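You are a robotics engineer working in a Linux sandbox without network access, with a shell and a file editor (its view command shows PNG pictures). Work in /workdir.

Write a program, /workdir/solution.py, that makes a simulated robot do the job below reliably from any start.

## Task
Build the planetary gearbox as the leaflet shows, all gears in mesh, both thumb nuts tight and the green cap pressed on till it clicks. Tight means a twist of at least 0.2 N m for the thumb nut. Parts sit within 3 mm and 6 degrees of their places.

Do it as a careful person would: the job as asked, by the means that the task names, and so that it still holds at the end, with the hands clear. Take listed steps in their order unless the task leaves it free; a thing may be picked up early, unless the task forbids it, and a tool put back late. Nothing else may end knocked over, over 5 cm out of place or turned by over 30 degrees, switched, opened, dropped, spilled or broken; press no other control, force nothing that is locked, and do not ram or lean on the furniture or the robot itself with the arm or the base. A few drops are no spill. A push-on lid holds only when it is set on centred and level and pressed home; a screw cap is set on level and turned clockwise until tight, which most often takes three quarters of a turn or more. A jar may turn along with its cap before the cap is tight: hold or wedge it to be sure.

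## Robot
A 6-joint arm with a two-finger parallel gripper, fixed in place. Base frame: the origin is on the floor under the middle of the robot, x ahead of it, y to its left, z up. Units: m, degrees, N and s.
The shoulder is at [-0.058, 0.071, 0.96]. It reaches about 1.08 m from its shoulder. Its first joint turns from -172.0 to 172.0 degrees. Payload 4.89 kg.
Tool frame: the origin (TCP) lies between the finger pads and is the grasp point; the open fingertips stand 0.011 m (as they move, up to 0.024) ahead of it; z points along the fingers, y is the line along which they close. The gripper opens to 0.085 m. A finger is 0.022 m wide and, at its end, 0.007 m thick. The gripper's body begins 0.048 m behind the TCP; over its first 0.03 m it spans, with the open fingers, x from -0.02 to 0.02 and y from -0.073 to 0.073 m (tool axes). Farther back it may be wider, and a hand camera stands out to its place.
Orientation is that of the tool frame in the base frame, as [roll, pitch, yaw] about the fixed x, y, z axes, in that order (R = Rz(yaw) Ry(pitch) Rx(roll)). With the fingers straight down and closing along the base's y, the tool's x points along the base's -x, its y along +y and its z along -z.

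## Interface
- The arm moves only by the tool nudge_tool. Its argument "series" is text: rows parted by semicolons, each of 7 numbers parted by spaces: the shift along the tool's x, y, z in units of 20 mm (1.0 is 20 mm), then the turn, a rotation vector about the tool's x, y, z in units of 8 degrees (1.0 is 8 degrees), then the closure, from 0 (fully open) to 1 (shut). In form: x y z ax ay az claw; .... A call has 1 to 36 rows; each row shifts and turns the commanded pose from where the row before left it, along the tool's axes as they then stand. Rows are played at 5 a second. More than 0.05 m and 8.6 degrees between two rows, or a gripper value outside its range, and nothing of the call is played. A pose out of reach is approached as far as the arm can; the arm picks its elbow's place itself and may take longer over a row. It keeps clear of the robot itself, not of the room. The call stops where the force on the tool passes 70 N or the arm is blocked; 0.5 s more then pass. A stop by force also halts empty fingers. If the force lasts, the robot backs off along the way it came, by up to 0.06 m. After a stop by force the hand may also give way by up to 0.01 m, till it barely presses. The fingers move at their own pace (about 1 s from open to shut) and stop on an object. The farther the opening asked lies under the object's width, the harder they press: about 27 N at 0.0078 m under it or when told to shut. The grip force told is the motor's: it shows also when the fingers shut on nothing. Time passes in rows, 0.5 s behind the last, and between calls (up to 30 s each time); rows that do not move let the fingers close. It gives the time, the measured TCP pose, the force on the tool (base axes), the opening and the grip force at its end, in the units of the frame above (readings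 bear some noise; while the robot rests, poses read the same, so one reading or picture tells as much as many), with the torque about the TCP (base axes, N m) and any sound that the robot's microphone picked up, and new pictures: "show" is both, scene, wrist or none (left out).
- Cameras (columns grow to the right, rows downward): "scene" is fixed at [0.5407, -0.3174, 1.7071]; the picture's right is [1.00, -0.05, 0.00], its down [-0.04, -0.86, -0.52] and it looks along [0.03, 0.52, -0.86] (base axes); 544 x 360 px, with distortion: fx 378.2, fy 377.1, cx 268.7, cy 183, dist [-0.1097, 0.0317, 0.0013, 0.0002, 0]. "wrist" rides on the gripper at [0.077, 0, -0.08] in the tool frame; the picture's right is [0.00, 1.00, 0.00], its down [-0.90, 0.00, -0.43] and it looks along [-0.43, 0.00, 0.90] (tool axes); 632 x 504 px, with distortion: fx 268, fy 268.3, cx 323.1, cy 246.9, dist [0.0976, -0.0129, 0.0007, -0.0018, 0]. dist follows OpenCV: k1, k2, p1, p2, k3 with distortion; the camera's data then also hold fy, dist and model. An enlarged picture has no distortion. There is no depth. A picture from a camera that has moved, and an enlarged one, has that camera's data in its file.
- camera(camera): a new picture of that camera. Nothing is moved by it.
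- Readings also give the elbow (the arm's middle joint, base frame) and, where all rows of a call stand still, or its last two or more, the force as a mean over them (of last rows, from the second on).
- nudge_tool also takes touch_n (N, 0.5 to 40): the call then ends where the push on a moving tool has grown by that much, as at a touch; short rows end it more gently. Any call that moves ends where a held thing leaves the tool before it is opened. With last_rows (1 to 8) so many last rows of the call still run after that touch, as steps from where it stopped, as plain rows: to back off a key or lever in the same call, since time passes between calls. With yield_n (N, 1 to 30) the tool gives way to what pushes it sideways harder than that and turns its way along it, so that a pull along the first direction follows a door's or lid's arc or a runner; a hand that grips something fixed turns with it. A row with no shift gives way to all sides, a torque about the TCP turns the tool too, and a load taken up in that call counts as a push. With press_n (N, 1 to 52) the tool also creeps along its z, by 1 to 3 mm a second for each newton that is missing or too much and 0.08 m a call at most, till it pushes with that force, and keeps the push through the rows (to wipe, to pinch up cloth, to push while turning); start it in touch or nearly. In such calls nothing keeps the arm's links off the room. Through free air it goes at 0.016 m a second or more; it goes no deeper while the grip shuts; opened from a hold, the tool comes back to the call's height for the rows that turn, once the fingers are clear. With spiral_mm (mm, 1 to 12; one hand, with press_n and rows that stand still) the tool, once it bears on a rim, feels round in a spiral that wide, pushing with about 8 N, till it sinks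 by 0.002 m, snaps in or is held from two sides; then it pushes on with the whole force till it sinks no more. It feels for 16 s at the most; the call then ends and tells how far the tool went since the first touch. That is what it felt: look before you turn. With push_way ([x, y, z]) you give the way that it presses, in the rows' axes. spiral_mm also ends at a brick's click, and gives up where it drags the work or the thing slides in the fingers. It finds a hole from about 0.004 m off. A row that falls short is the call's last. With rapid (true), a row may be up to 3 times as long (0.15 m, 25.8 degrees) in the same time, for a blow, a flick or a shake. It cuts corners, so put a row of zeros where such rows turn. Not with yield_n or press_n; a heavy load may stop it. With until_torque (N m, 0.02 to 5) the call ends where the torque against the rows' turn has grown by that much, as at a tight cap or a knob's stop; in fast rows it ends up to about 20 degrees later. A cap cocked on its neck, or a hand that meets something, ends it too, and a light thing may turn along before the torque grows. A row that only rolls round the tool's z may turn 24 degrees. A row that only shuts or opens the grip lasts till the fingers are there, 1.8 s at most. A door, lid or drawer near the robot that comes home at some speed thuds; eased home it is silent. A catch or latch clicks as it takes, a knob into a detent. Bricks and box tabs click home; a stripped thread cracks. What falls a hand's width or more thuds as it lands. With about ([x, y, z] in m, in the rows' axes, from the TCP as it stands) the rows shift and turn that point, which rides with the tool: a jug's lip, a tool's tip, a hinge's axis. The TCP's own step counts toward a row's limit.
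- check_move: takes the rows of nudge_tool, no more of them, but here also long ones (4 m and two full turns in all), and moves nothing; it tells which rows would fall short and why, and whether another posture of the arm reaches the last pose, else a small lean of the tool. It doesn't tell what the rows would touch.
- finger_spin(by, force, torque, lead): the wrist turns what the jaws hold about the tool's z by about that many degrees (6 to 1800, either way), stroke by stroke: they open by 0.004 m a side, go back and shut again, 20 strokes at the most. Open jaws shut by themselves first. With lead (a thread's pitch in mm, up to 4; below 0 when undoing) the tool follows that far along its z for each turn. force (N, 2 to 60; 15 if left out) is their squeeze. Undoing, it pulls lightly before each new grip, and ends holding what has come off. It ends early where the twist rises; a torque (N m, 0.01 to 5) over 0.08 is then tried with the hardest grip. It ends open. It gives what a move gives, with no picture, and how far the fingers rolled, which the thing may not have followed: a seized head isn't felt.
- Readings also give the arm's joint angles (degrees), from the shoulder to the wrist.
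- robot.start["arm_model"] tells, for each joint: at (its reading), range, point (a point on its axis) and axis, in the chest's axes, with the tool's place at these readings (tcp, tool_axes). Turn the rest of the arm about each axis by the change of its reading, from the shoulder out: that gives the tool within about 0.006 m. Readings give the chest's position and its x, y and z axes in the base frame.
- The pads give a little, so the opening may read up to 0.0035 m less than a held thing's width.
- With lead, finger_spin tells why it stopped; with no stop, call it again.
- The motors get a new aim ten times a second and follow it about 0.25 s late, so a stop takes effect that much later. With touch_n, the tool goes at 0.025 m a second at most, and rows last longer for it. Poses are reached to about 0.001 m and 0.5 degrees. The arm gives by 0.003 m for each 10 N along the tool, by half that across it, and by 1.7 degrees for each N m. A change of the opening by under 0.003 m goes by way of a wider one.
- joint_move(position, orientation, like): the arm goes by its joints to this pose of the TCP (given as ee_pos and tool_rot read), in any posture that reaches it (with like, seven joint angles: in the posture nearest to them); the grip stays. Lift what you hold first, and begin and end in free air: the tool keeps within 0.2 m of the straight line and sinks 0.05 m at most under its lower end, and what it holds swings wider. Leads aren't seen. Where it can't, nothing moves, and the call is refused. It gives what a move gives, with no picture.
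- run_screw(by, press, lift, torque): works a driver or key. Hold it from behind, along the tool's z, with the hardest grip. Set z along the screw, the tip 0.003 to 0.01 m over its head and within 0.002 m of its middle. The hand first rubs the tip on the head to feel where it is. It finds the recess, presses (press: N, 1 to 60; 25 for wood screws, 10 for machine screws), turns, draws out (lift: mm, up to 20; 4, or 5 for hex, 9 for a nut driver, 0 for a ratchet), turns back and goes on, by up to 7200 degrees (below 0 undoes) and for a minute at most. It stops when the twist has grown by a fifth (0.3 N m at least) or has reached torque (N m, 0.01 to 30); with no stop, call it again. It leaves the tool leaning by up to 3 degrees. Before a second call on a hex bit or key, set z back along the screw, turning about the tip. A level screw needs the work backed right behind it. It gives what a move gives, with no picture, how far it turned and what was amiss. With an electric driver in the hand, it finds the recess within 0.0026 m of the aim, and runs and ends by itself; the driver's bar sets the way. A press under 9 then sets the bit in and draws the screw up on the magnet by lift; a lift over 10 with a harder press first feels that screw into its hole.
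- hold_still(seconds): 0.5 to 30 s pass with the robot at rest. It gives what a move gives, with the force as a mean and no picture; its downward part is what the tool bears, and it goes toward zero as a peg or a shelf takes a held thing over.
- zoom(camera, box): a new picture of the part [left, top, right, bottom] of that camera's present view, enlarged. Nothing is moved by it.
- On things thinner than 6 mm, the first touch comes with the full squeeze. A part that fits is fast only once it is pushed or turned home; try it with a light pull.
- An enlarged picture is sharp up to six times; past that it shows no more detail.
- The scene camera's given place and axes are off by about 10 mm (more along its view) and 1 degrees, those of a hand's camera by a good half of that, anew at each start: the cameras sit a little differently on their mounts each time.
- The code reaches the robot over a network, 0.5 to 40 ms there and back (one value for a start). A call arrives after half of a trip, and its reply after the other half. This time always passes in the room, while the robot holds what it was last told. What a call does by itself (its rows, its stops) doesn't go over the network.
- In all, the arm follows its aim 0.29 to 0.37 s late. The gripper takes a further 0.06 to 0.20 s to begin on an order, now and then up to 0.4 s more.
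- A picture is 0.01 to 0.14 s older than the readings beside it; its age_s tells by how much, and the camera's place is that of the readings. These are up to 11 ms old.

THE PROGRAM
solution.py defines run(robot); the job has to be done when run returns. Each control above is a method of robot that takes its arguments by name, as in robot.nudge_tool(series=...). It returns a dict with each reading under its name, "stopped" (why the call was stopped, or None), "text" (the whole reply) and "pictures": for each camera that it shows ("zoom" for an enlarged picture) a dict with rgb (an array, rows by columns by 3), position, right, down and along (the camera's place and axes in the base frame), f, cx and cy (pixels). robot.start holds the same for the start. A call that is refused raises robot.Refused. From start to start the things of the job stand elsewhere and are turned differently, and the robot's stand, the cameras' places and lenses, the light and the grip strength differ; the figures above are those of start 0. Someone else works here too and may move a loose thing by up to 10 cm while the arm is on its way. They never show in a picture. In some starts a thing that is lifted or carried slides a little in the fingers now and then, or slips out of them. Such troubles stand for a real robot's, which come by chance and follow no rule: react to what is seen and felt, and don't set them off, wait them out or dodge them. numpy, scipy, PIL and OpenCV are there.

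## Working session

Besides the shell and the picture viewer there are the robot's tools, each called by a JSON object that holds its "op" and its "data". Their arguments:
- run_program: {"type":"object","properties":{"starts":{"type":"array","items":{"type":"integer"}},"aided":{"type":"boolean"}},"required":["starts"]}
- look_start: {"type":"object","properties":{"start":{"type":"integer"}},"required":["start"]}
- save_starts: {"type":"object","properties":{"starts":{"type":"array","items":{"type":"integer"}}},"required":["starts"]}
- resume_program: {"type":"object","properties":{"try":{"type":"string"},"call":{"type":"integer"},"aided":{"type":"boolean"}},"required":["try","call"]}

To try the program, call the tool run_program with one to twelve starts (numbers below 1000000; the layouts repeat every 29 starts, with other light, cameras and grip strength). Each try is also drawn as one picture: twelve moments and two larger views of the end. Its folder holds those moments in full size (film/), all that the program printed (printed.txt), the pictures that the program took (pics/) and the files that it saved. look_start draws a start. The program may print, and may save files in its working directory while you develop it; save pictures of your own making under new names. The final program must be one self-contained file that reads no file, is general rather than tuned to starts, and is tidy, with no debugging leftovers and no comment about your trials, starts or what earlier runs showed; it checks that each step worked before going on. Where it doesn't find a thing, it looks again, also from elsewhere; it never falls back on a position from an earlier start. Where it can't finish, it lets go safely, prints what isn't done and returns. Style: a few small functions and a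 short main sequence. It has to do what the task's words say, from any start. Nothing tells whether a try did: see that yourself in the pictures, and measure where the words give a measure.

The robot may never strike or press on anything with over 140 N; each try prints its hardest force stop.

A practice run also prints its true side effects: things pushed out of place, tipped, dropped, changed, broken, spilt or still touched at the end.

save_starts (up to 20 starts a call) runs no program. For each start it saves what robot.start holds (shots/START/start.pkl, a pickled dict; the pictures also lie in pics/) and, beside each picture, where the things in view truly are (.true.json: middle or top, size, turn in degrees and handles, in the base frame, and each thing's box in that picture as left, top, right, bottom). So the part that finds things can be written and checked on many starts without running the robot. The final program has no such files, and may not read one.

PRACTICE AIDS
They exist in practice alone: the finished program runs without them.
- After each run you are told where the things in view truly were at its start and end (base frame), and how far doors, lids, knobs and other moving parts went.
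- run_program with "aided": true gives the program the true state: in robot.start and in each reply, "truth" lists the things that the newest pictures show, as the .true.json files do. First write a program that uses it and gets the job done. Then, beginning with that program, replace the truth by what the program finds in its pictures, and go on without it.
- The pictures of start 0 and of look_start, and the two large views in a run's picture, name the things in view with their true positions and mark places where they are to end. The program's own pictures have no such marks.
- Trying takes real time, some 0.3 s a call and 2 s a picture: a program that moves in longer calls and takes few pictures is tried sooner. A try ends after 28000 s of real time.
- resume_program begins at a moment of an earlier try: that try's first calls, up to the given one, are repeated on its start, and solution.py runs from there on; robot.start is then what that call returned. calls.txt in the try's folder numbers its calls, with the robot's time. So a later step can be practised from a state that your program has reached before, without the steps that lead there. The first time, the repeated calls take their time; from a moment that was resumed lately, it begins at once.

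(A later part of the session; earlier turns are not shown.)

View /workdir/v/m.png

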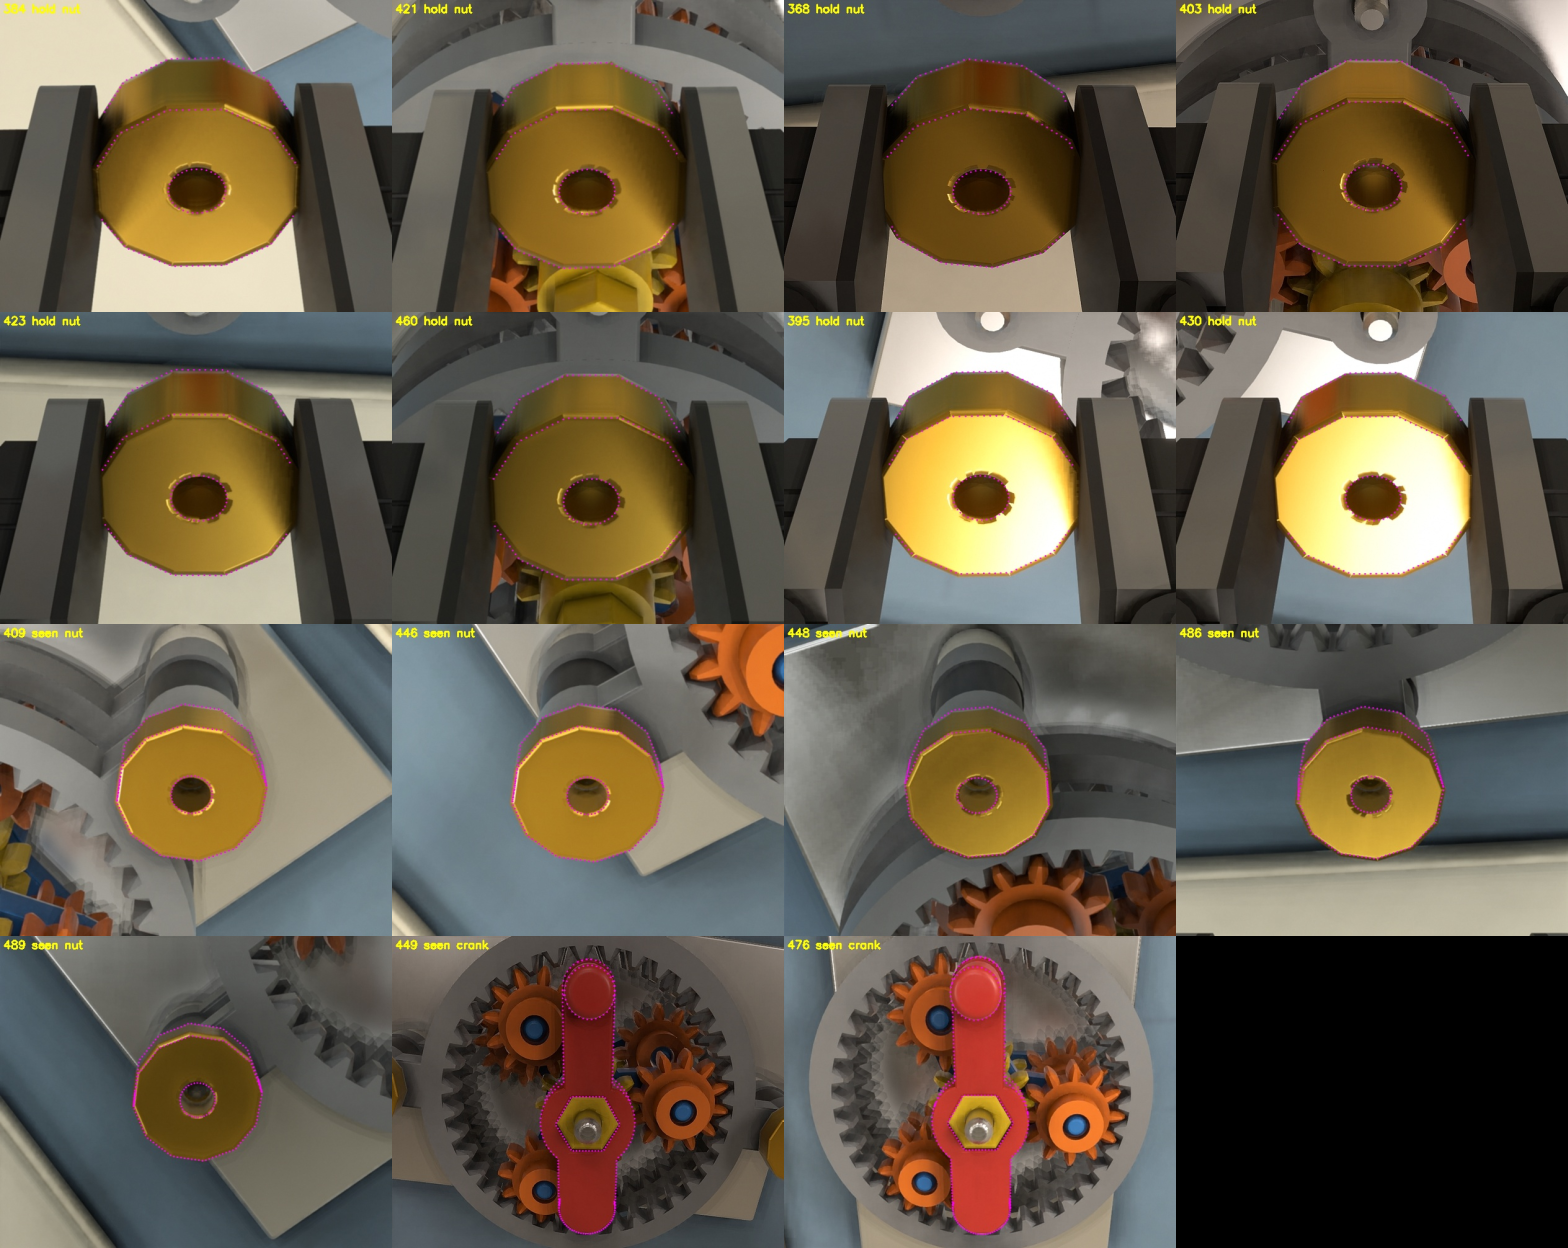

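```bash
cd /workdir && ls src x && wc -l src/*.py && cat mk.sh lg.sh x/ed.py && cat src/a_geom.py src/e_arm.py
```

```text
src:
a_geom.py
b_shape.py
c_parts.py
d_view.py
e_arm.py
f_find.py
g_bench.py
h_take.py
i_fit.py
j_main.py

x:
basefit.py
cal0.npy
cal0.py
dbg.py
det0.py
det1.pkl
det1.py
det1b.py
det2.pkl
det2.py
dims.py
e1.py
e2.py
e3.py
e4.py
e5.py
e6.py
ed.py
lib0.py
mock.py
mock2.py
nutdim.py
rect.py
rests.py
spots.pkl
src_v1
stats.py
t1.py
t2.py
t3.py
vw.py
x1.py
x2.py
x3.py
x4.py
x5.py
   80 src/a_geom.py
   93 src/b_shape.py
   71 src/c_parts.py
  168 src/d_view.py
  181 src/e_arm.py
  129 src/f_find.py
  147 src/g_bench.py
  197 src/h_take.py
  220 src/i_fit.py
   51 src/j_main.py
 1337 total
#!/bin/bash
# mk.sh UPTO [RESUME] [EXTRA]
cat src/[a-z]_*.py x/dbg.py x/e6.py $3 > solution.py
echo "UPTO=$1; RESUME='/workdir/$2'" >> solution.py
python3 -c "import solution"
#!/bin/bash
d=runs/$1; [ -d "$d" -a -n "$1" ] || d=$(ls -d runs/$1* | tail -1)
sed 's/np.float64//g;s/np.int64//g;s/  */ /g;s/\[ /[/g;s/ \]/]/g;s/nudge_tool/nt/g;s/stopped in row/row/;s/the force on the tool changed by as much as was asked/touch/;s/it sank and bears again, or is held from two sides/sank/' $d/log.txt
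def sub(f,a,b):
    f='/workdir/src/'+f if not f.startswith('/') else f
    s=open(f).read(); assert s.count(a)==1,(f,s.count(a),a); open(f,'w').write(s.replace(a,b))
def fn(f,name,new):
    f='/workdir/src/'+f; s=open(f).read(); a=s.index('\ndef '+name+'(')+1; b=s.index('\n\n\n',a)
    open(f,'w').write(s[:a]+new.strip('\n')+s[b:] if new else s[:a]+s[b+3:])
"""Builds the two-stage planetary gearbox in the order of its leaflet.

Lengths are in millimetres and angles in degrees; a pose is a 4 x 4 matrix.
Every part is located by fitting the edges of its shape to hand-camera pictures.
"""
from collections import namedtuple

import cv2
import numpy as np
from scipy.optimize import least_squares
from scipy.spatial import cKDTree
from scipy.spatial.transform import Rotation


# ---------------------------------------------------------------- poses

def pose(x=0.0, y=0.0, z=0.0, yaw=0.0):
    return screw([x, y, z, 0, 0, yaw])


def screw(six):
    """The pose with this shift and this rotation vector."""
    T = np.eye(4)
    T[:3, :3] = cv2.Rodrigues(np.radians(np.asarray(six[3:], float)))[0]
    T[:3, 3] = six[:3]
    return T


def leaning(angle):
    return screw([0, 0, 0, 0, angle, 0])


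def unscrew(T):
    return np.r_[T[:3, 3], Rotation.from_matrix(T[:3, :3]).as_rotvec(degrees=True)]


def inv(T):
    return np.linalg.inv(T)


def apply(T, points):
    return np.asarray(points, float) @ T[:3, :3].T + T[:3, 3]


def nudged(T, six):
    """T shifted along the base axes and turned about its own origin."""
    step = screw(six)
    step[:3, 3] += T[:3, 3] - step[:3, :3] @ T[:3, 3]
    return step @ T


def at_height(T, z):
    return pose(z=z - T[2, 3]) @ T


def yaw_of(T):
    return np.degrees(np.arctan2(T[1, 0], T[0, 0]))


def tilt_of(T):
    return np.degrees(np.arccos(np.clip(T[2, 2], -1, 1)))


def wrap(angle, period=360.0):
    return (angle + period / 2) % period - period / 2


def apart(A, B):
    """Level distance between two poses."""
    return np.hypot(*(A[:2, 3] - B[:2, 3]))


def gap_between(points, others):
    return cKDTree(others).query(points)[0].min(initial=99)


def unit(v):
    return v / np.maximum(np.linalg.norm(v, axis=-1, keepdims=True), 1e-9)


# ---------------------------------------------------------------- the arm
# The hand's frame has its origin between the shut fingertips, z up the fingers, x towards the camera.

HAND_IN_TOOL = screw([0, 0, 24, 180, 0, 0])
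FULL_OPENING = 85.0
ARM_ORIGIN, ARM_LENGTH, ARM_OFFSET = np.array([60.0, 0.0, 960.0]), 837.0, 134.0
HAND_LENGTH, WRIST_LENGTH = 266.0, 100.0

Posture = namedtuple("Posture", "stretch roll dip")


class Trouble(Exception):
    """A step did not work out, but may do so at another try."""


class Hopeless(Exception):
    """The job cannot be finished."""


def posture(hand):
    """How far the arm is stretched (1 is straight), its last joint is rolled and its forearm dips."""
    wrist = apply(hand, [0, 0, HAND_LENGTH]) - ARM_ORIGIN
    swing = np.arctan2(wrist[1], wrist[0]) - np.arcsin(min(1, ARM_OFFSET / np.hypot(*wrist[:2])))
    side = np.array([-np.sin(swing), np.cos(swing), 0])
    out = unit(np.cross(side, hand[:3, 2]))
    forearm_end = wrist - ARM_OFFSET * side - WRIST_LENGTH * out
    roll = np.degrees(np.arctan2(out @ hand[:3, 1], -out @ hand[:3, 0]))
    return Posture(np.linalg.norm(forearm_end) / ARM_LENGTH, roll, -forearm_end[2])


def reachable(hand):
    stretch, roll, dip = posture(hand)
    return stretch < 0.99 and abs(roll) < 160 and dip < 55


def rolled(point, roll=0.0):
    """The upright hand pose at this point that rolls the last joint so far."""
    return pose(*point, roll - posture(pose(*point)).roll)


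def hand_boxes(opening):
    """Low and high corners of boxes that enclose the half of the hand with positive y."""
    w = opening / 2
    boxes = np.array([(-11, w, 0, 11, w + 8, 20), (-11, w, 20, 11, w + 14, 40), (-19.5, w, 39, 19.5, w + 14, 72),
                      (-14, w, 42, 14, w + 33, 55), (-14, w, 55, 14, w + 42, 72), (-20, 0, 72, 20, 68, 102),
                      (-38, 0, 102, 38, 68, 125), (60, 0, 88, 100, 22, 130), (-62, 0, 105, 70, 22, 160),
                      (-45, 0, 125, 45, 45, 205), (-60, 0, 205, 60, 60, 330)])
    return boxes[:, :3], boxes[:, 3:]


def clearance(hand, opening, points):
    """The gap between the hand and the nearest of the points."""
    low, high = hand_boxes(opening)
    local = apply(inv(hand), points)[:, None]
    local[..., 1] = abs(local[..., 1])
    return np.maximum(low - local, local - high).max(2).min(initial=99)


def lowest_point(hand, opening):
    low, high = hand_boxes(opening)
    up = np.array([hand[2, 0], -abs(hand[2, 1]), hand[2, 2]])
    return hand[2, 3] + np.minimum(low * up, high * up).sum(1).min()


def picture_pose(picture):
    T = pose(*1000 * np.asarray(picture["position"]))
    T[:3, :3] = Rotation.from_matrix(np.c_[picture["right"], picture["down"], picture["along"]]).as_matrix()
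    return T


def between(start, goal, step):
    """Poses along the straight way, rolling the wrist the way that its joint allows."""
    roll = posture(goal).roll - posture(start).roll
    turn = unscrew(inv(start) @ goal @ pose(yaw=-roll))[3:]
    shift = goal[:3, 3] - start[:3, 3]

    def at(share):
        return pose(*share * shift) @ start @ screw([0, 0, 0, *share * turn]) @ pose(yaw=share * roll)

    angle = 100 * np.linalg.norm(unscrew(inv(start) @ at(0.01))[3:])
    count = int(np.ceil(max(np.linalg.norm(shift) / step, angle / 8, 1)))
    return [at((k + 1) / count) for k in range(count)]


class Arm:
    """Moves the hand in the base frame and takes pictures with its camera."""

    def __init__(self, robot):
        self.robot, self.opening, self.heard = robot, FULL_OPENING, ""
        self.note(robot.start)
        self.aim = self.hand
        self.lens = robot.start["pictures"]["wrist"]
        self.mount = inv(self.hand) @ picture_pose(self.lens)

    def note(self, reply):
        tool = pose(*1000 * np.array(reply["ee_pos"]))
        tool[:3, :3] = Rotation.from_euler("xyz", reply["tool_rot"], degrees=True).as_matrix()
        self.reply, self.hand, self.width = reply, tool @ HAND_IN_TOOL, 1000 * reply["width"]
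        self.heard += str(reply.get("heard") or "")
        if reply["stopped"]:
            self.aim = self.hand
        return reply["stopped"]

    def play(self, path, **options):
        """Follows the poses, one row each; returns why it was stopped, if it was."""
        for first in range(0, len(path), 36):
            rows = []
            for hand in path[first:first + 36]:
                step = unscrew(HAND_IN_TOOL @ inv(self.aim) @ hand @ inv(HAND_IN_TOOL))
                rows.append(" ".join(f"{v:.5f}" for v in (*step[:3] / 20, *step[3:] / 8,
                                                          1 - self.opening / FULL_OPENING)))
                self.aim = hand
            if self.note(self.robot.nudge_tool(series=";".join(rows), **options)):
                break
        return self.reply["stopped"]

    def move(self, *goals, step=35.0, rest=0, **options):
        path = [self.aim]
        for goal in goals:
            path += between(path[-1], goal, step)
        return self.play(path[1:] + path[-1:] * rest, **options)

    def creep(self, goal, gates, touch):
        """Straight to the goal or the first touch, slowly at those distances from it where things may meet."""
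        way = self.aim[:3, 3] - goal[:3, 3]
        left = [np.linalg.norm(way) + 0.01]
        while left[-1] > 0:
            near = any(-3 < left[-1] - gate < 6 for gate in gates)
            left.append(max(0, left[-1] - (1.2 if near else 4)))
        return self.play([pose(*distance * unit(way)) @ goal for distance in left[1:]], touch_n=touch)

    def press(self, path, force, **options):
        """Follows the poses while pushing straight down."""
        down = -(self.aim @ inv(HAND_IN_TOOL))[2, :3]
        stopped = self.play(path, press_n=force, push_way=down.round(4).tolist(), **options)
        self.aim = self.hand
        return stopped

    def roll_to(self, roll, **options):
        """Sets the fingers, then turns the hand quickly about their axis."""
        angle = roll - posture(self.aim).roll
        return self.play([self.aim @ pose(yaw=yaw) for yaw in np.linspace(0, angle, int(abs(angle) / 23) + 2)], **options)

    def settle(self, goal):
        """Goes to a pose close by, as exactly as the arm can."""
        tool = goal @ inv(HAND_IN_TOOL)
        angles = Rotation.from_matrix(tool[:3, :3]).as_euler("xyz", degrees=True)
        self.aim = goal
        self.note(self.robot.joint_move(position=(tool[:3, 3] / 1000).tolist(), orientation=angles.tolist(),
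                                        like=self.reply["joint angles"]))

    def set_fingers(self, opening):
        self.opening = opening
        self.play([self.aim] * 2)

    def fingers(self):
        return [(FINGER, self.hand @ pose(yaw=yaw) @ pose(0, self.width / 2 + 3.5, -1)) for yaw in (0, 180)]

    def look(self, points, margin, blockers=()):
        """An enlarged picture that takes in the points and a margin round them."""
        lens = self.lens
        size = np.array(lens["rgb"].shape[1::-1])
        spread = np.reshape(points, (-1, 1, 3)) + np.c_[disc(margin, sides=8), np.zeros(8)]
        local = apply(inv(self.hand @ self.mount), spread.reshape(-1, 3))
        flat = np.clip(local[:, :2] / np.maximum(local[:, 2:], 1), -1.2, 1.2)
        pixels = flat * (1 + lens["dist"][0] * (flat ** 2).sum(1, keepdims=True)) * lens["f"] + [lens["cx"], lens["cy"]]
        half = np.clip((np.ptp(pixels, axis=0) / size).max(), 1 / 6, 1) * size / 2
        middle = np.clip((pixels.min(0) + pixels.max(0)) / 2, half, size - half)
        reply = self.robot.zoom(camera="wrist", box=[int(round(v)) for v in (*middle - half, *middle + half)])
        return View(reply["pictures"]["zoom"], self.hand @ self.mount, [*blockers, *self.fingers()])


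def facing(point, distance, ahead=0.0):
    """A hand pose that has the point this far under its fingertips, leaning out if it has to."""
    for lean in range(0, 60, 3):
        hand = rolled(point) @ leaning(lean) @ pose(-ahead, 0, distance)
        if posture(hand).stretch < 0.96:
            break
    return hand
```

```bash
cd /workdir && cat src/g_bench.py src/h_take.py
```

```text
# ---------------------------------------------------------------- the bench

CLEAR_OF_ALL, CLEAR_OF_SHAFT = 360.0, 104.0


class Part:
    """A part with its pose on the bench, its pose in the hand, and the grasps of it that failed."""

    def __init__(self, name, T, support=1.0):
        self.name, self.shape, self.pose, self.support = name, SHAPES[name], T, support
        self.hold, self.misses = None, []

    def middle(self):
        return apply(self.pose, self.shape.middle)

    def cloud(self):
        return apply(self.pose, self.shape.cloud)


class Bench:
    """What is known of the table: the leaflet, the base, the parts and where there is bare room."""

    def __init__(self, robot):
        self.arm, self.table = Arm(robot), 740.0
        self.leaflet, self.foot = np.zeros((0, 3)), None
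        self.base, self.held, self.loose, self.fitted = None, None, [], []
        self.mistaken, self.spots = [], []

    def gearbox(self):
        return [self.base, *self.fitted] if self.base else []

    def obstacles(self, but):
        return np.vstack([self.leaflet] + [part.cloud() for part in self.gearbox() + self.loose if part is not but])

    def load(self, hand):
        """Points of whatever is held, with the hand at this pose."""
        return apply(hand @ self.held.hold, self.held.shape.cloud) if self.held else hand[None, :3, 3]

    def go(self, goal, height=CLEAR_OF_SHAFT):
        """Up, across and down to the goal, as much higher as the leaflet asks for."""
        arm = self.arm
        for lift in np.linspace(height, CLEAR_OF_ALL, 9):
            start, end = (pose(z=max(0, self.table + lift - self.load(hand)[:, 2].min())) @ hand
                          for hand in (arm.aim, goal))
            if all(min(clearance(hand, arm.opening, self.leaflet), gap_between(self.load(hand), self.leaflet)) > 12
                   for hand in between(start, end, 30)):
                break
        if arm.move(start, end, goal, rest=2):
            raise Trouble(arm.reply["stopped"])

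    def overlook(self, point, margin):
        self.go(at_height(facing(point, CLEAR_OF_ALL), self.table + CLEAR_OF_ALL), CLEAR_OF_ALL)
        return self.arm.look(point, margin)

    def set_leaflet(self, views):
        self.foot, width = standing_sheet(stereo_points(*views), self.table, self.base.pose[:3, 3])
        along, up = np.mgrid[-width / 2:width / 2:12, 0:310:12].reshape(2, -1)
        self.leaflet = apply(self.foot, np.c_[along, 0 * up, up])


def find_base(bench):
    """Looks for the base, first where the scene camera points and then round about."""
    picture = bench.arm.robot.start["pictures"]["scene"]
    scene = View(picture, picture_pose(picture))
    for shift in [(0, 0), *disc(150, sides=5), *disc(320, sides=8)]:
        view = bench.overlook(scene.on_level(scene.centre, bench.table) + [*shift, 0], 220)
        T, support = max(sightings(view, "base", bench.table), key=lambda fit: fit[1], default=(None, 0))
        if support > 0.55:
            return Part("base", T)
    raise Trouble("the base is nowhere in sight")


def calibrate(bench):
    """Finds the base, the leaflet, the table's height and how the camera really sits on the hand."""
    arm = bench.arm
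    bench.base = find_base(bench)
    centre = bench.base.pose[:3, 3]
    above = at_height(facing(centre, CLEAR_OF_ALL), bench.table + CLEAR_OF_ALL)
    pair = []
    for side in (-35, 35):
        bench.go(above @ pose(0, side))
        pair.append(arm.look(centre, 1000))
    bench.set_leaflet(pair)
    views, upright = [], pose(*centre, yaw_of(above))
    for lean_x, lean_y, yaw, distance in (
            (0, 5, 0, 360), (0, 5, -90, 330), (0, 20, -130, 140), (28, 10, -60, 140), (-28, 0, -30, 140),
            (0, -25, 0, 130), (0, 0, 0, 115), (0, 22, 0, 130), (28, 0, 30, 140), (-28, 10, 60, 140),
            (0, 20, 130, 140), (0, 5, 90, 330)):
        hand = upright @ screw([0, 0, 0, lean_x, lean_y, 0]) @ pose(yaw=yaw) @ pose(-30, 0, distance)
        if reachable(hand) and clearance(hand, arm.opening, bench.leaflet) > 35:
            bench.go(hand)
            views.append(arm.look(apply(bench.base.pose, bench.base.shape.corners), 15))
    mount, T, supports = true_mount(views, arm.mount, bench.base.pose)
    log("calibration", unscrew(inv(arm.mount) @ mount), unscrew(T), np.array(supports))
    if len(views) < 4 or min(supports) < 0.35:
        raise Trouble("the pictures of the base do not agree")
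    for view in pair:
        view.camera = view.camera @ inv(arm.mount) @ mount
    arm.mount, bench.base.pose, bench.table = mount, T, T[2, 3]
    bench.set_leaflet(pair)


def note_part(bench, view, new):
    """Adds a loose part to those known, unless it is printed, fitted, a known mistake or known better."""
    eye = view.camera[:3, 3]
    others = np.vstack([bench.leaflet[bench.leaflet[:, 2] > bench.table + 18], bench.base.middle()]
                       + [part.middle() for part in bench.fitted]
                       + [part.middle() for part in bench.mistaken if part.name == new.name])
    explained = np.linalg.norm(np.cross(others - eye, unit(new.middle() - eye)), axis=1).min() < 10
    rivals = [part for part in bench.loose if part.name == new.name and apart(part.pose, new.pose) < 18]
    if not explained and all(new.support > part.support for part in rivals):
        bench.loose = [part for part in bench.loose if part not in rivals] + [new]


def look_round(bench, point, missing=None):
    """Notes the upright parts round a point, and every patch that might be the missing part."""
    view = bench.overlook(point, 200)
    for name in GRIPS:
        for T, support in sightings(view, name, bench.table + 2):
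            if support > (0.42 if name in ("planet", "sun") else 0.6):
                note_part(bench, view, Part(name, T, support))
    for T in patches(view, missing, bench.table + 2) if missing else []:
        note_part(bench, view, Part(missing, T, 0))
    return view


def survey(bench, missing=None, shift=(0, 0)):
    """Looks over the table in front of the leaflet."""
    foot = pose(*bench.foot[:3, 3], yaw_of(bench.foot))
    foot = foot @ pose((inv(foot) @ bench.base.pose)[0, 3]) @ pose(*shift)
    tiles = (140, 120), (420, 120), (420, 360), (140, 360), (-140, 360), (-420, 360), (-420, 120), (-140, 120)
    return [look_round(bench, apply(foot, [along, -out, 0]), missing) for along, out in tiles]


def bare_spots(bench, views):
    """Places among the parts where one may be set down, the plainest and handiest first."""
    among = cv2.convexHull(np.float32([part.pose[:2, 3] for part in bench.loose]))
    area = np.vstack([np.c_[disc(radius, sides=72), np.zeros(72)] for radius in range(5, 56, 5)])
    spots = []
    for view in views:
        for pixel in np.mgrid[0.2:0.81:0.06, 0.2:0.81:0.06].reshape(2, -1).T * view.size:
            spot = view.on_level(pixel, bench.table)
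            if cv2.pointPolygonTest(among, spot[:2], True) > 10 and posture(pose(*spot)).stretch < 0.9:
                spots.append((view.clutter(spot + area) + apart(pose(*spot), bench.base.pose) / 150, spot))
    return [spot for _, spot in sorted(spots, key=lambda item: item[0])]


# ---------------------------------------------------------------- taking and leaving parts

LEANS = -48, 34


def look_at(bench, part, margin):
    """A picture of the part that knows what else is in the way."""
    arm, near = bench.arm, bench.gearbox()
    if bench.held:
        bench.held.pose = arm.hand @ bench.held.hold
        near.append(bench.held)
    others = [(other.shape, other.pose) for other in near if other is not part and apart(other.pose, part.pose) < 200]
    return arm.look(apply(part.pose, part.shape.corners), margin, others)


def examine(bench, part):
    """Measures how a loose part lies; returns the pictures of it, or none if it is not there."""
    shape, place = part.shape, [*part.middle()[:2], bench.table + 2]
    part.pose = pose(*place) @ pose(yaw=yaw_of(part.pose))
    bench.go(facing(place, 125, 40))
    views = [look_at(bench, part, 24)]
    fits = [search(views[0], shape, resting_poses(shape, tilt, side, place), 16, LYING if tilt else STANDING)
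            for tilt, side in [(0, 0), *RESTS[part.name]]]
    T, support = max(fits, key=lambda fit: evidence(views, shape, fit[0]))
    log("examine", part.name, np.array(place), *[f"{tilt_of(f[0]):.0f}:{f[1]:.2f}/{evidence(views, shape, f[0]):.0f}" for f in fits])
    if support > 0.35 and (tilt_of(T) > 1 or support < 0.68):
        bench.go(bench.arm.aim @ pose(20, 70))
        views.append(look_at(bench, part, 24))
        fits = [refine(views, shape, refine(views, shape, T, FREE, 4)[0], FREE) for T, _ in fits]
        T, support = max(fits, key=lambda fit: evidence(views, shape, fit[0]))
        log(" twice", *[f"{tilt_of(f[0]):.0f}:{f[1]:.2f}/{evidence(views, shape, f[0]):.0f}" for f in fits], T[:3, 3])
    overlay(views[-1], [(shape, T)], "loc " + part.name)
    if support < 0.5 or not any(looks_like(view, part.name, T) for view in views):
        return []
    if part.name in ON_POSTS and tilt_of(T) > 100:
        T = T @ screw([0, 0, shape.height, 180, 0, 0])
    part.pose, part.support = T, support
    bench.loose = [other for other in bench.loose if other is part or gap_between([other.middle()], part.cloud()) > 7]
    return views


def locate(bench, name):
    """The handiest loose part of this kind with pictures of it; looks farther and farther if it has gone."""
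    shifts = [(0, 0), (140, 120), (-140, -100)]
    while True:
        known = [part for part in bench.loose if part.name == name and reachable(facing(part.middle(), 125, 40))]
        if known:
            part = min(known, key=lambda part: apart(part.pose, bench.base.pose))
            views = examine(bench, part)
            if views:
                return part, views
            bench.loose.remove(part)
            bench.mistaken.append(part)
            if part.support:
                look_round(bench, part.middle(), name)
        elif shifts:
            bench.mistaken = []
            survey(bench, name, shifts.pop(0))
        else:
            raise Hopeless(f"no {name} is to be found")
        log(" known", name, *[f"{p.support:.2f}{p.pose[:3,3].round().astype(int)}" for p in bench.loose if p.name == name])


def grips_on(part):
    """Hand poses on the part as it lies, each with the width there and what speaks against it."""
    for grip, width, dislike in GRIPS[part.name]:
        for lean in range(-180, 180, 6):
            aimed = grip @ pose(z=3.5) @ leaning(lean)
            hand = part.pose @ aimed
            if tilt_of(hand) < 52 and abs(hand[2, 1]) < 0.35:
                missed = sum(np.exp(-np.linalg.norm(np.cross(hand[:3, 1], miss[:3, 1])) * 3 - apart(hand, miss) / 20)
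                             for miss in part.misses)
                cost = (dislike + tilt_of(hand) + 1.2 * abs(lean) + 3 * abs(lean - np.clip(lean, *LEANS))
                        + 100 * abs(hand[2, 1]) + 100 * missed + abs(posture(hand).roll) / 20)
                for aside in (0, -4, 4, -8, 8):
                    for depth in (3.5, 7, 1.5):
                        yield aimed @ pose(aside, 0, -depth), width, cost + 3 * abs(aside) + 4 * abs(depth - 3.5)


def choose_grip(bench, part, view):
    """The best hand pose on the part that has room and is in reach, and the part's width there."""
    obstacles = bench.obstacles(part)
    obstacles = obstacles[np.linalg.norm(obstacles - part.middle(), axis=1) < 350]
    floor = max(bench.table, apply(part.pose, part.shape.corners)[:, 2].min())
    choices = []
    for held, width, cost in sorted(grips_on(part), key=lambda grip: grip[2]):
        hand, opening = part.pose @ held, width + 10
        if choices and cost > min(choice[0] for choice in choices):
            break
        if (lowest_point(hand, opening) > floor + 1 and reachable(hand) and reachable(pose(z=60) @ hand)
                and clearance(held, width + 2, part.shape.cloud) > 0
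                and all(clearance(hand @ pose(z=z), opening, obstacles) > 3 for z in (0, 25, 50))):
            choices.append((cost + 2 * underfoot(view, hand, opening, floor), held, width))
    if not choices:
        raise Trouble(f"there is no room to take hold of the {part.name}")
    log(" grips", len(choices), np.array([c[0] for c in choices[:14]]).round())
    return min(choices, key=lambda choice: choice[0])[1:]


def underfoot(view, hand, opening, floor):
    """How uneven the surface looks where the open fingertips would come close to it."""
    if lowest_point(hand, opening) > floor + 10:
        return 0.0
    tip = np.mgrid[-12:12.1:1.0, opening / 2 - 1:opening / 2 + 9:1.0, 0:1].reshape(3, -1).T
    return max(view.clutter(apply(hand, tip * [1, side, 1])) for side in (1, -1))


def crossing(first, second, part):
    """The part's pose, slid along the first line of sight to where the second picture has it."""
    seen = apply(search(second, part.shape, [part.pose], 5, FLAT)[0], part.shape.middle)
    rays = np.c_[part.middle() - first.camera[:3, 3], seen - second.camera[:3, 3]]
    return pose(*rays[:, 0] * np.clip(np.linalg.lstsq(rays, seen - part.middle(), rcond=None)[0][0], -0.02, 0.02)) @ part.pose


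def pick(bench, part, views):
    arm = bench.arm
    held, width = choose_grip(bench, part, views[0])
    before = held @ pose(z=apply(inv(held), part.shape.corners)[:, 2].max() + 10)
    arm.opening = width + 10
    bench.go(part.pose @ before)
    close = look_at(bench, part, 6)
    T, _ = refine([*views, close], part.shape, crossing(views[0], close, part), FREE if len(views) > 1 else STANDING)
    log(" second look", unscrew(inv(part.pose) @ T), close.support(part.shape, T), "grip", unscrew(held), "tilt", tilt_of(T @ held), "z", T[2, 3] - bench.table)
    if close.support(part.shape, T) < 0.4:
        overlay(close, [(part.shape, T)], "gone " + part.name)
        raise Trouble(f"the {part.name} is no longer where it was")
    part.pose = T
    arm.settle(T @ before)
    arm.creep(T @ held, [0], 5)
    if (inv(T @ held) @ arm.hand)[2, 3] < 2:
        arm.set_fingers(0)
    log(" gripped", arm.width, arm.reply["grip_force"], arm.reply["ft_force"], "err", unscrew(inv(T @ held) @ arm.hand))
    if abs(arm.width - width) > 3:
        part.misses.append(T @ held)
        arm.set_fingers(width + 10)
        arm.move(T @ before, step=10)
        raise Trouble(f"the fingers did not get hold of the {part.name}")
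    part.hold, part.misses = inv(arm.hand) @ T, []
    part.hold[1, 3] = inv(held)[1, 3]
    bench.held, bench.mistaken = part, []


def measure_hold(bench):
    """Sees how the held part really sits between the fingers."""
    part, shape = bench.held, bench.held.shape
    view = look_at(bench, part, 8)
    T, support = search(view, shape, [part.pose], 6, FREE)
    if support < 0.6:
        slid = [bench.arm.hand @ leaning(lean) @ pose(z=z) @ part.hold for lean in range(-40, 41, 8) for z in (0, -6)]
        T, support = max((T, support), search(view, shape, slid, 12, FREE), key=lambda fit: fit[1])
    tilt = unscrew(inv(part.pose) @ T)[3:5]
    log("  hold", (inv(bench.arm.hand) @ T - part.hold)[:3, 3], unscrew(inv(part.pose) @ T)[3:], support, bench.arm.width)
    overlay(view, [(shape, T)], "hold " + part.name)
    if support < 0.45:
        raise Trouble(f"the {part.name} does not sit well between the fingers")
    if np.radians(np.hypot(*tilt)) * shape.radius < 0.6:
        T = T @ pose(*shape.middle) @ screw([0, 0, 0, *-tilt, 0]) @ pose(*-shape.middle)
    part.pose, part.hold = T, inv(bench.arm.hand) @ T


def release(bench):
    """Opens the fingers and draws them clear."""
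    arm = bench.arm
    bench.held.pose, bench.held = arm.hand @ bench.held.hold, None
    arm.set_fingers(arm.width + 8)
    arm.move(arm.aim @ pose(z=14), step=7)


def room_to_leave(bench, part):
    """The hand's pose that stands the held part on a bare spot, as nearly upright as it can."""
    obstacles, opening = bench.obstacles(part), bench.arm.width + 8
    lean = np.clip(np.degrees(np.arctan2(-part.hold[0, 2], part.hold[2, 2])), *LEANS)
    for spot in bench.spots:
        for roll in (0, 90, -90, 45, -45, 135, -135):
            hand = rolled(spot, roll) @ leaning(lean)
            low = min(lowest_point(hand, opening), bench.load(hand)[:, 2].min())
            hand = pose(*spot[:2] - bench.load(hand)[:, :2].mean(0), bench.table - low) @ hand
            if (reachable(hand) and reachable(pose(z=CLEAR_OF_SHAFT) @ hand) and clearance(hand, opening, obstacles) > 12
                    and gap_between(bench.load(hand), obstacles) > 25):
                return hand
    raise Hopeless(f"there is no room to set the {part.name} down")


def free_hand(bench):
    """Sets down what is still held, or notes where it was lost."""
    arm, part = bench.arm, bench.held
    if part and arm.width < 3:
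        part.pose, bench.held = arm.hand @ part.hold, None
        log(" LOST", part.name, part.pose[:3, 3])
    elif part:
        hand = room_to_leave(bench, part)
        bench.go(pose(z=30) @ hand)
        arm.creep(pose(z=-1) @ hand, [0, 4], 3)
        log(" set down", unscrew(hand), "short", arm.hand[2, 3] - hand[2, 3], "tilt", tilt_of(hand @ part.hold))
        release(bench)
```

```bash
cd /workdir && cat src/i_fit.py src/j_main.py
```

```text
# ---------------------------------------------------------------- fitting parts

SHAFT_TOP, POST_TOP = 91.0, 69.3
NUT_TORQUE = 0.3

# A part's pose when fitted, the turn after which it fits again, and how high over it the part enters its guide.
Seat = namedtuple("Seat", "pose period entry")


def seat_for(bench, name, direction, height):
    """The seat of the next part, turned so that it meshes with what is already there."""
    last = {part.name: part for part in bench.fitted}
    frame = bench.base.pose @ pose(z=height)

    def turn_of(part):
        return yaw_of(inv(frame) @ part.pose)

    if name in ("short spacer", "long spacer", "nut"):
        return Seat(frame @ pose(yaw=direction) @ pose(70), 15, POST_TOP - height)
    if name == "ring":
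        return Seat(frame, 180, POST_TOP - height)
    if name == "planet":
        pin = turn_of(last["carrier"]) + direction
        return Seat(frame @ pose(yaw=pin) @ pose(30, yaw=15 - 3 * pin), 30, 20.3)
    if name == "sun":
        wishes = np.array([2 * turn_of(last["carrier"]) - turn_of(planet) + 15 for planet in bench.fitted[-3:]])
        return Seat(frame @ pose(yaw=wishes[0] + wrap(wishes - wishes[0], 30).mean()), 30, SHAFT_TOP - height)
    if name == "cap":
        return Seat(frame, 15, SHAFT_TOP - height)
    return Seat(frame @ pose(yaw=turn_of(last["sun"]) if "sun" in last else 0), 60, 8)


def choose_placing(bench, seat):
    """The hand's pose that has the held part on its seat and leaves the hand most room."""
    arm, part = bench.arm, bench.held
    obstacles = bench.obstacles(part)
    obstacles = obstacles[np.linalg.norm(obstacles - seat.pose[:3, 3], axis=1) < 350]
    handy = 130 if part.name == "nut" else 0
    choices = []
    for yaw in np.arange(0, 360, seat.period):
        hand = seat.pose @ pose(yaw=yaw) @ inv(part.hold)
        if reachable(hand) and tilt_of(hand) < 15:
            gap = min(clearance(pose(z=z) @ hand, arm.width + 8, obstacles) for z in (0, 20, 40, 80))
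            roll = posture(hand).roll
            if gap > 1.5:
                choices.append((abs(roll - handy) / 30 + abs(roll - posture(arm.aim).roll) / 60 - min(gap, 10), hand))
    if not choices:
        raise Trouble(f"the {part.name} has to be taken hold of anew")
    return min(choices, key=lambda choice: choice[0])[1]


def shift_gearbox(bench, T):
    moved = T @ inv(bench.base.pose)
    for part in bench.gearbox():
        part.pose = moved @ part.pose


def track_base(bench):
    """Measures the base anew, from higher up if it is no longer where it was."""
    base = bench.base
    T, support = search(look_at(bench, base, 8), base.shape, [base.pose], 6, FLAT)
    log("  base", unscrew(inv(base.pose) @ T), support)
    if support < 0.4:
        turned = [base.pose @ pose(yaw=yaw) for yaw in range(-60, 61, 2)]
        shift_gearbox(bench, search(bench.overlook(base.middle(), 220), base.shape, turned, 130, FLAT)[0])
        bench.go(facing(base.pose[:3, 3], 140, 30))
        T, support = search(look_at(bench, base, 15), base.shape, [base.pose], 12, FLAT)
        log("  BASE AGAIN", unscrew(T), support)
        if support < 0.4:
            raise Trouble("the base is not to be seen")
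    shift_gearbox(bench, T)


def line_up(bench, step):
    """Brings the held part just over its guide; returns its seat and the hand's pose for it."""
    arm, base = bench.arm, bench.base
    goal = choose_placing(bench, seat_for(bench, *step))
    bench.go(pose(z=bench.table + CLEAR_OF_SHAFT - bench.load(goal)[:, 2].min()) @ goal)
    measure_hold(bench)
    seen = look_at(bench, base, 8).support(base.shape, base.pose)
    log("  base there", seen)
    if seen < 0.3:
        track_base(bench)
    seat = seat_for(bench, *step)
    goal = choose_placing(bench, seat)
    entry = pose(z=seat.entry + 2.5) @ goal
    if not arm.move(at_height(entry, arm.aim[2, 3]), entry, step=5, touch_n=4):
        arm.settle(entry)
    log(" entry err", unscrew(inv(entry) @ arm.hand), arm.reply["ft_force"], "roll", posture(goal).roll)
    return seat, goal


def lower_home(arm, part, seat, goal):
    """Lowers the part; it feels for the post, or rocks into mesh, where it catches."""
    def height():
        return arm.hand[2, 3] - goal[2, 3]

    if part.name not in ON_POSTS:
        arm.creep(goal, [seat.entry, 10, 3], 6)
        log(" lowered", unscrew(inv(goal) @ arm.hand), arm.reply["ft_force"], arm.width)
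    for _ in range(3):
        if height() < LEFT_PROUD.get(part.name, 1.5) or arm.width < 3:
            return True
        if part.name in ON_POSTS:
            arm.press([arm.aim] * 3, 7, spiral_mm=2)
        elif height() < 11:
            lying = arm.aim @ part.hold
            arm.press([lying @ pose(yaw=yaw) @ inv(part.hold) for yaw in 12 * np.sin(np.linspace(0, 2 * np.pi, 25))], 4)
        log(" pressed", unscrew(inv(goal) @ arm.hand), arm.reply["ft_force"], arm.reply["wrist_torque"], arm.width)
    return height() < 1.5


def insert(bench, step):
    """Puts the held part on its seat and lets go of it; returns its pose there."""
    arm, part = bench.arm, bench.held
    for _ in range(3):
        seat, goal = line_up(bench, step)
        home = lower_home(arm, part, seat, goal)
        if not home:
            measure_hold(bench)
        if home or part.pose[2, 3] < seat.pose[2, 3] + 1.5:
            if part.name == "nut" and arm.width > 3:
                start_thread(arm, part)
            release(bench)
            return seat.pose @ pose(yaw=yaw_of(inv(seat.pose) @ part.pose))
        arm.move(pose(z=seat.entry + 5) @ goal, step=6)
    raise Trouble(f"the {part.name} does not go home")


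def start_thread(arm, nut):
    """Turns the nut onto its post under a light push."""
    lying = arm.aim @ nut.hold
    arm.press([lying @ pose(yaw=-yaw) @ inv(nut.hold) for yaw in np.arange(0, min(200, posture(arm.aim).roll + 155), 8)], 4)
    log(" started", unscrew(inv(lying) @ arm.hand @ nut.hold), arm.reply["ft_force"], arm.reply["wrist_torque"])


def free_rolls(bench, point, opening):
    """The range of the wrist's roll, round the present one, in which the hand keeps off the leaflet."""
    ends = []
    for step in (-5, 5):
        roll = posture(bench.arm.hand).roll
        while abs(roll + step) < 158 and clearance(rolled(point, roll + step), opening, bench.leaflet) > 12:
            roll += step
        ends.append(roll)
    return ends


def tighten(bench, seat):
    """Runs the nut down its post with a light grip, stroke by stroke, then twists it tight."""
    arm, width = bench.arm, GRIPS["nut"][0][1]
    axis = apply(seat, [0, 0, 6])
    arm.settle(rolled(axis, posture(arm.hand).roll))
    end, start = free_rolls(bench, axis, width + 8)
    for _ in range(int(2400 / max(start - end, 100))):
        arm.opening = width + 8
        arm.roll_to(start)
        arm.opening = width - 5
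        stopped = arm.roll_to(end, until_torque=0.11)
        log(" stroke", posture(arm.hand).roll, arm.hand[:3, 3] - axis, arm.width, arm.reply["grip_force"], arm.reply["ft_force"], arm.reply["wrist_torque"])
        if arm.width < width - 4:
            raise Trouble("the nut is no longer between the fingers")
        if stopped:
            break
    for _ in range(4):
        stopped = arm.note(arm.robot.finger_spin(by=900, force=20, torque=NUT_TORQUE, lead=1.0))
        log(" spin", arm.reply["fingers rolled"], stopped)
        if stopped:
            break
    arm.opening = arm.width
    arm.settle(rolled(axis + [0, 0, 20], posture(arm.hand).roll))
    if "torque asked" not in str(stopped):
        raise Trouble("the nut does not tighten")


def press_cap(bench, seat):
    """Pushes the cap on with the shut fingertips till it clicks."""
    arm = bench.arm
    top = pose(*seat[:3, 3], yaw_of(arm.hand)) @ pose(z=SHAPES["cap"].height)
    arm.move(pose(z=8) @ top)
    arm.set_fingers(0)
    arm.creep(pose(z=-1) @ top, [0, 4], 3)
    for force in (15, 28, 42):
        if "snap" in arm.heard or "click" in arm.heard:
            break
        arm.press([arm.aim] * 8, force)
        log(" cap", force, arm.heard, unscrew(inv(top) @ arm.hand), arm.reply["ft_force"])
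    arm.settle(pose(z=15) @ top)
    if "snap" not in arm.heard and "click" not in arm.heard:
        raise Trouble("the cap did not click")


def sits(bench, part):
    """Whether the part is seen on its seat; its turn there is noted."""
    view = look_at(bench, part, 5)
    guesses = turns(part.shape, part.pose) if part.name == "nut" else [part.pose @ pose(yaw=yaw) for yaw in (0, -5, 5)]
    T, support = search(view, part.shape, guesses, 3, FREE)
    off = inv(part.pose) @ T
    log("  seen", part.name, unscrew(off), support)
    overlay(view, [(part.shape, T)], "seen " + part.name)
    if support < 0.45 or np.linalg.norm(off[:3, 3]) > 4 or tilt_of(off) > 6:
        return False
    part.pose = part.pose @ pose(yaw=yaw_of(off))
    return True


def confirm(bench, part):
    """Checks the newly fitted part, from a second side if need be, and measures the gearbox anew."""
    for hand in (at_height(bench.arm.aim, bench.table + 130), facing(part.pose[:3, 3], 110, 30)):
        bench.go(hand)
        bench.fitted.append(part)
        track_base(bench)
        if sits(bench, part):
            bench.loose.remove(part)
            if part.name in ("ring", "planet"):
                sits(bench, [other for other in bench.fitted if other.name == "carrier"][-1])
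            return
        bench.fitted.remove(part)
    raise Trouble(f"the {part.name} is not on its seat")


# ---------------------------------------------------------------- the leaflet's steps

# Each part in its order: its name, the direction of its place from the shaft and the height of its seat.
STEPS = [("carrier", 0, 16), ("short spacer", 0, 12), ("short spacer", 180, 12), ("ring", 0, 23),
         ("planet", 90, 24), ("planet", 210, 24), ("planet", 330, 24), ("sun", 0, 24),
         ("carrier", 0, 45), ("long spacer", 0, 34), ("long spacer", 180, 34), ("ring", 0, 52),
         ("planet", 90, 53), ("planet", 210, 53), ("planet", 330, 53), ("sun", 0, 53),
         ("nut", 0, 63), ("nut", 180, 63), ("crank", 0, 74), ("cap", 0, 83)]
FASTENINGS = {"nut": tighten, "cap": press_cap}


def fit(bench, step):
    """Fetches one part, fits it and checks it, starting over after each mishap."""
    name = step[0]
    for _ in range(10):
        try:
            free_hand(bench)
            part, views = locate(bench, name)
            pick(bench, part, views)
            bench.arm.heard = ""
            part.pose = insert(bench, step)
            if name in FASTENINGS:
                FASTENINGS[name](bench, part.pose)
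            return confirm(bench, part)
        except (Trouble, bench.arm.robot.Refused) as trouble:
            print(f"Trying again: {trouble}")
            log("TROUBLE", trouble)
    raise Hopeless(f"the {name} could not be fitted")


def withdraw(bench):
    """Leaves the hand empty, open and well clear of the gearbox."""
    try:
        free_hand(bench)
        bench.go(at_height(bench.arm.aim, bench.table + 250))
        bench.arm.set_fingers(FULL_OPENING)
    except (Trouble, Hopeless, bench.arm.robot.Refused) as trouble:
        print(f"The hand could not be drawn clear: {trouble}")


def run(robot):
    bench = Bench(robot)
    try:
        calibrate(bench)
        bench.spots = bare_spots(bench, survey(bench))
        for step in STEPS:
            fit(bench, step)
        print("The gearbox is built.")
    except (Trouble, Hopeless, robot.Refused) as trouble:
        print(f"Stopped: {trouble}. Not fitted: {', '.join(step[0] for step in STEPS[len(bench.fitted):])}.")
    withdraw(bench)
```

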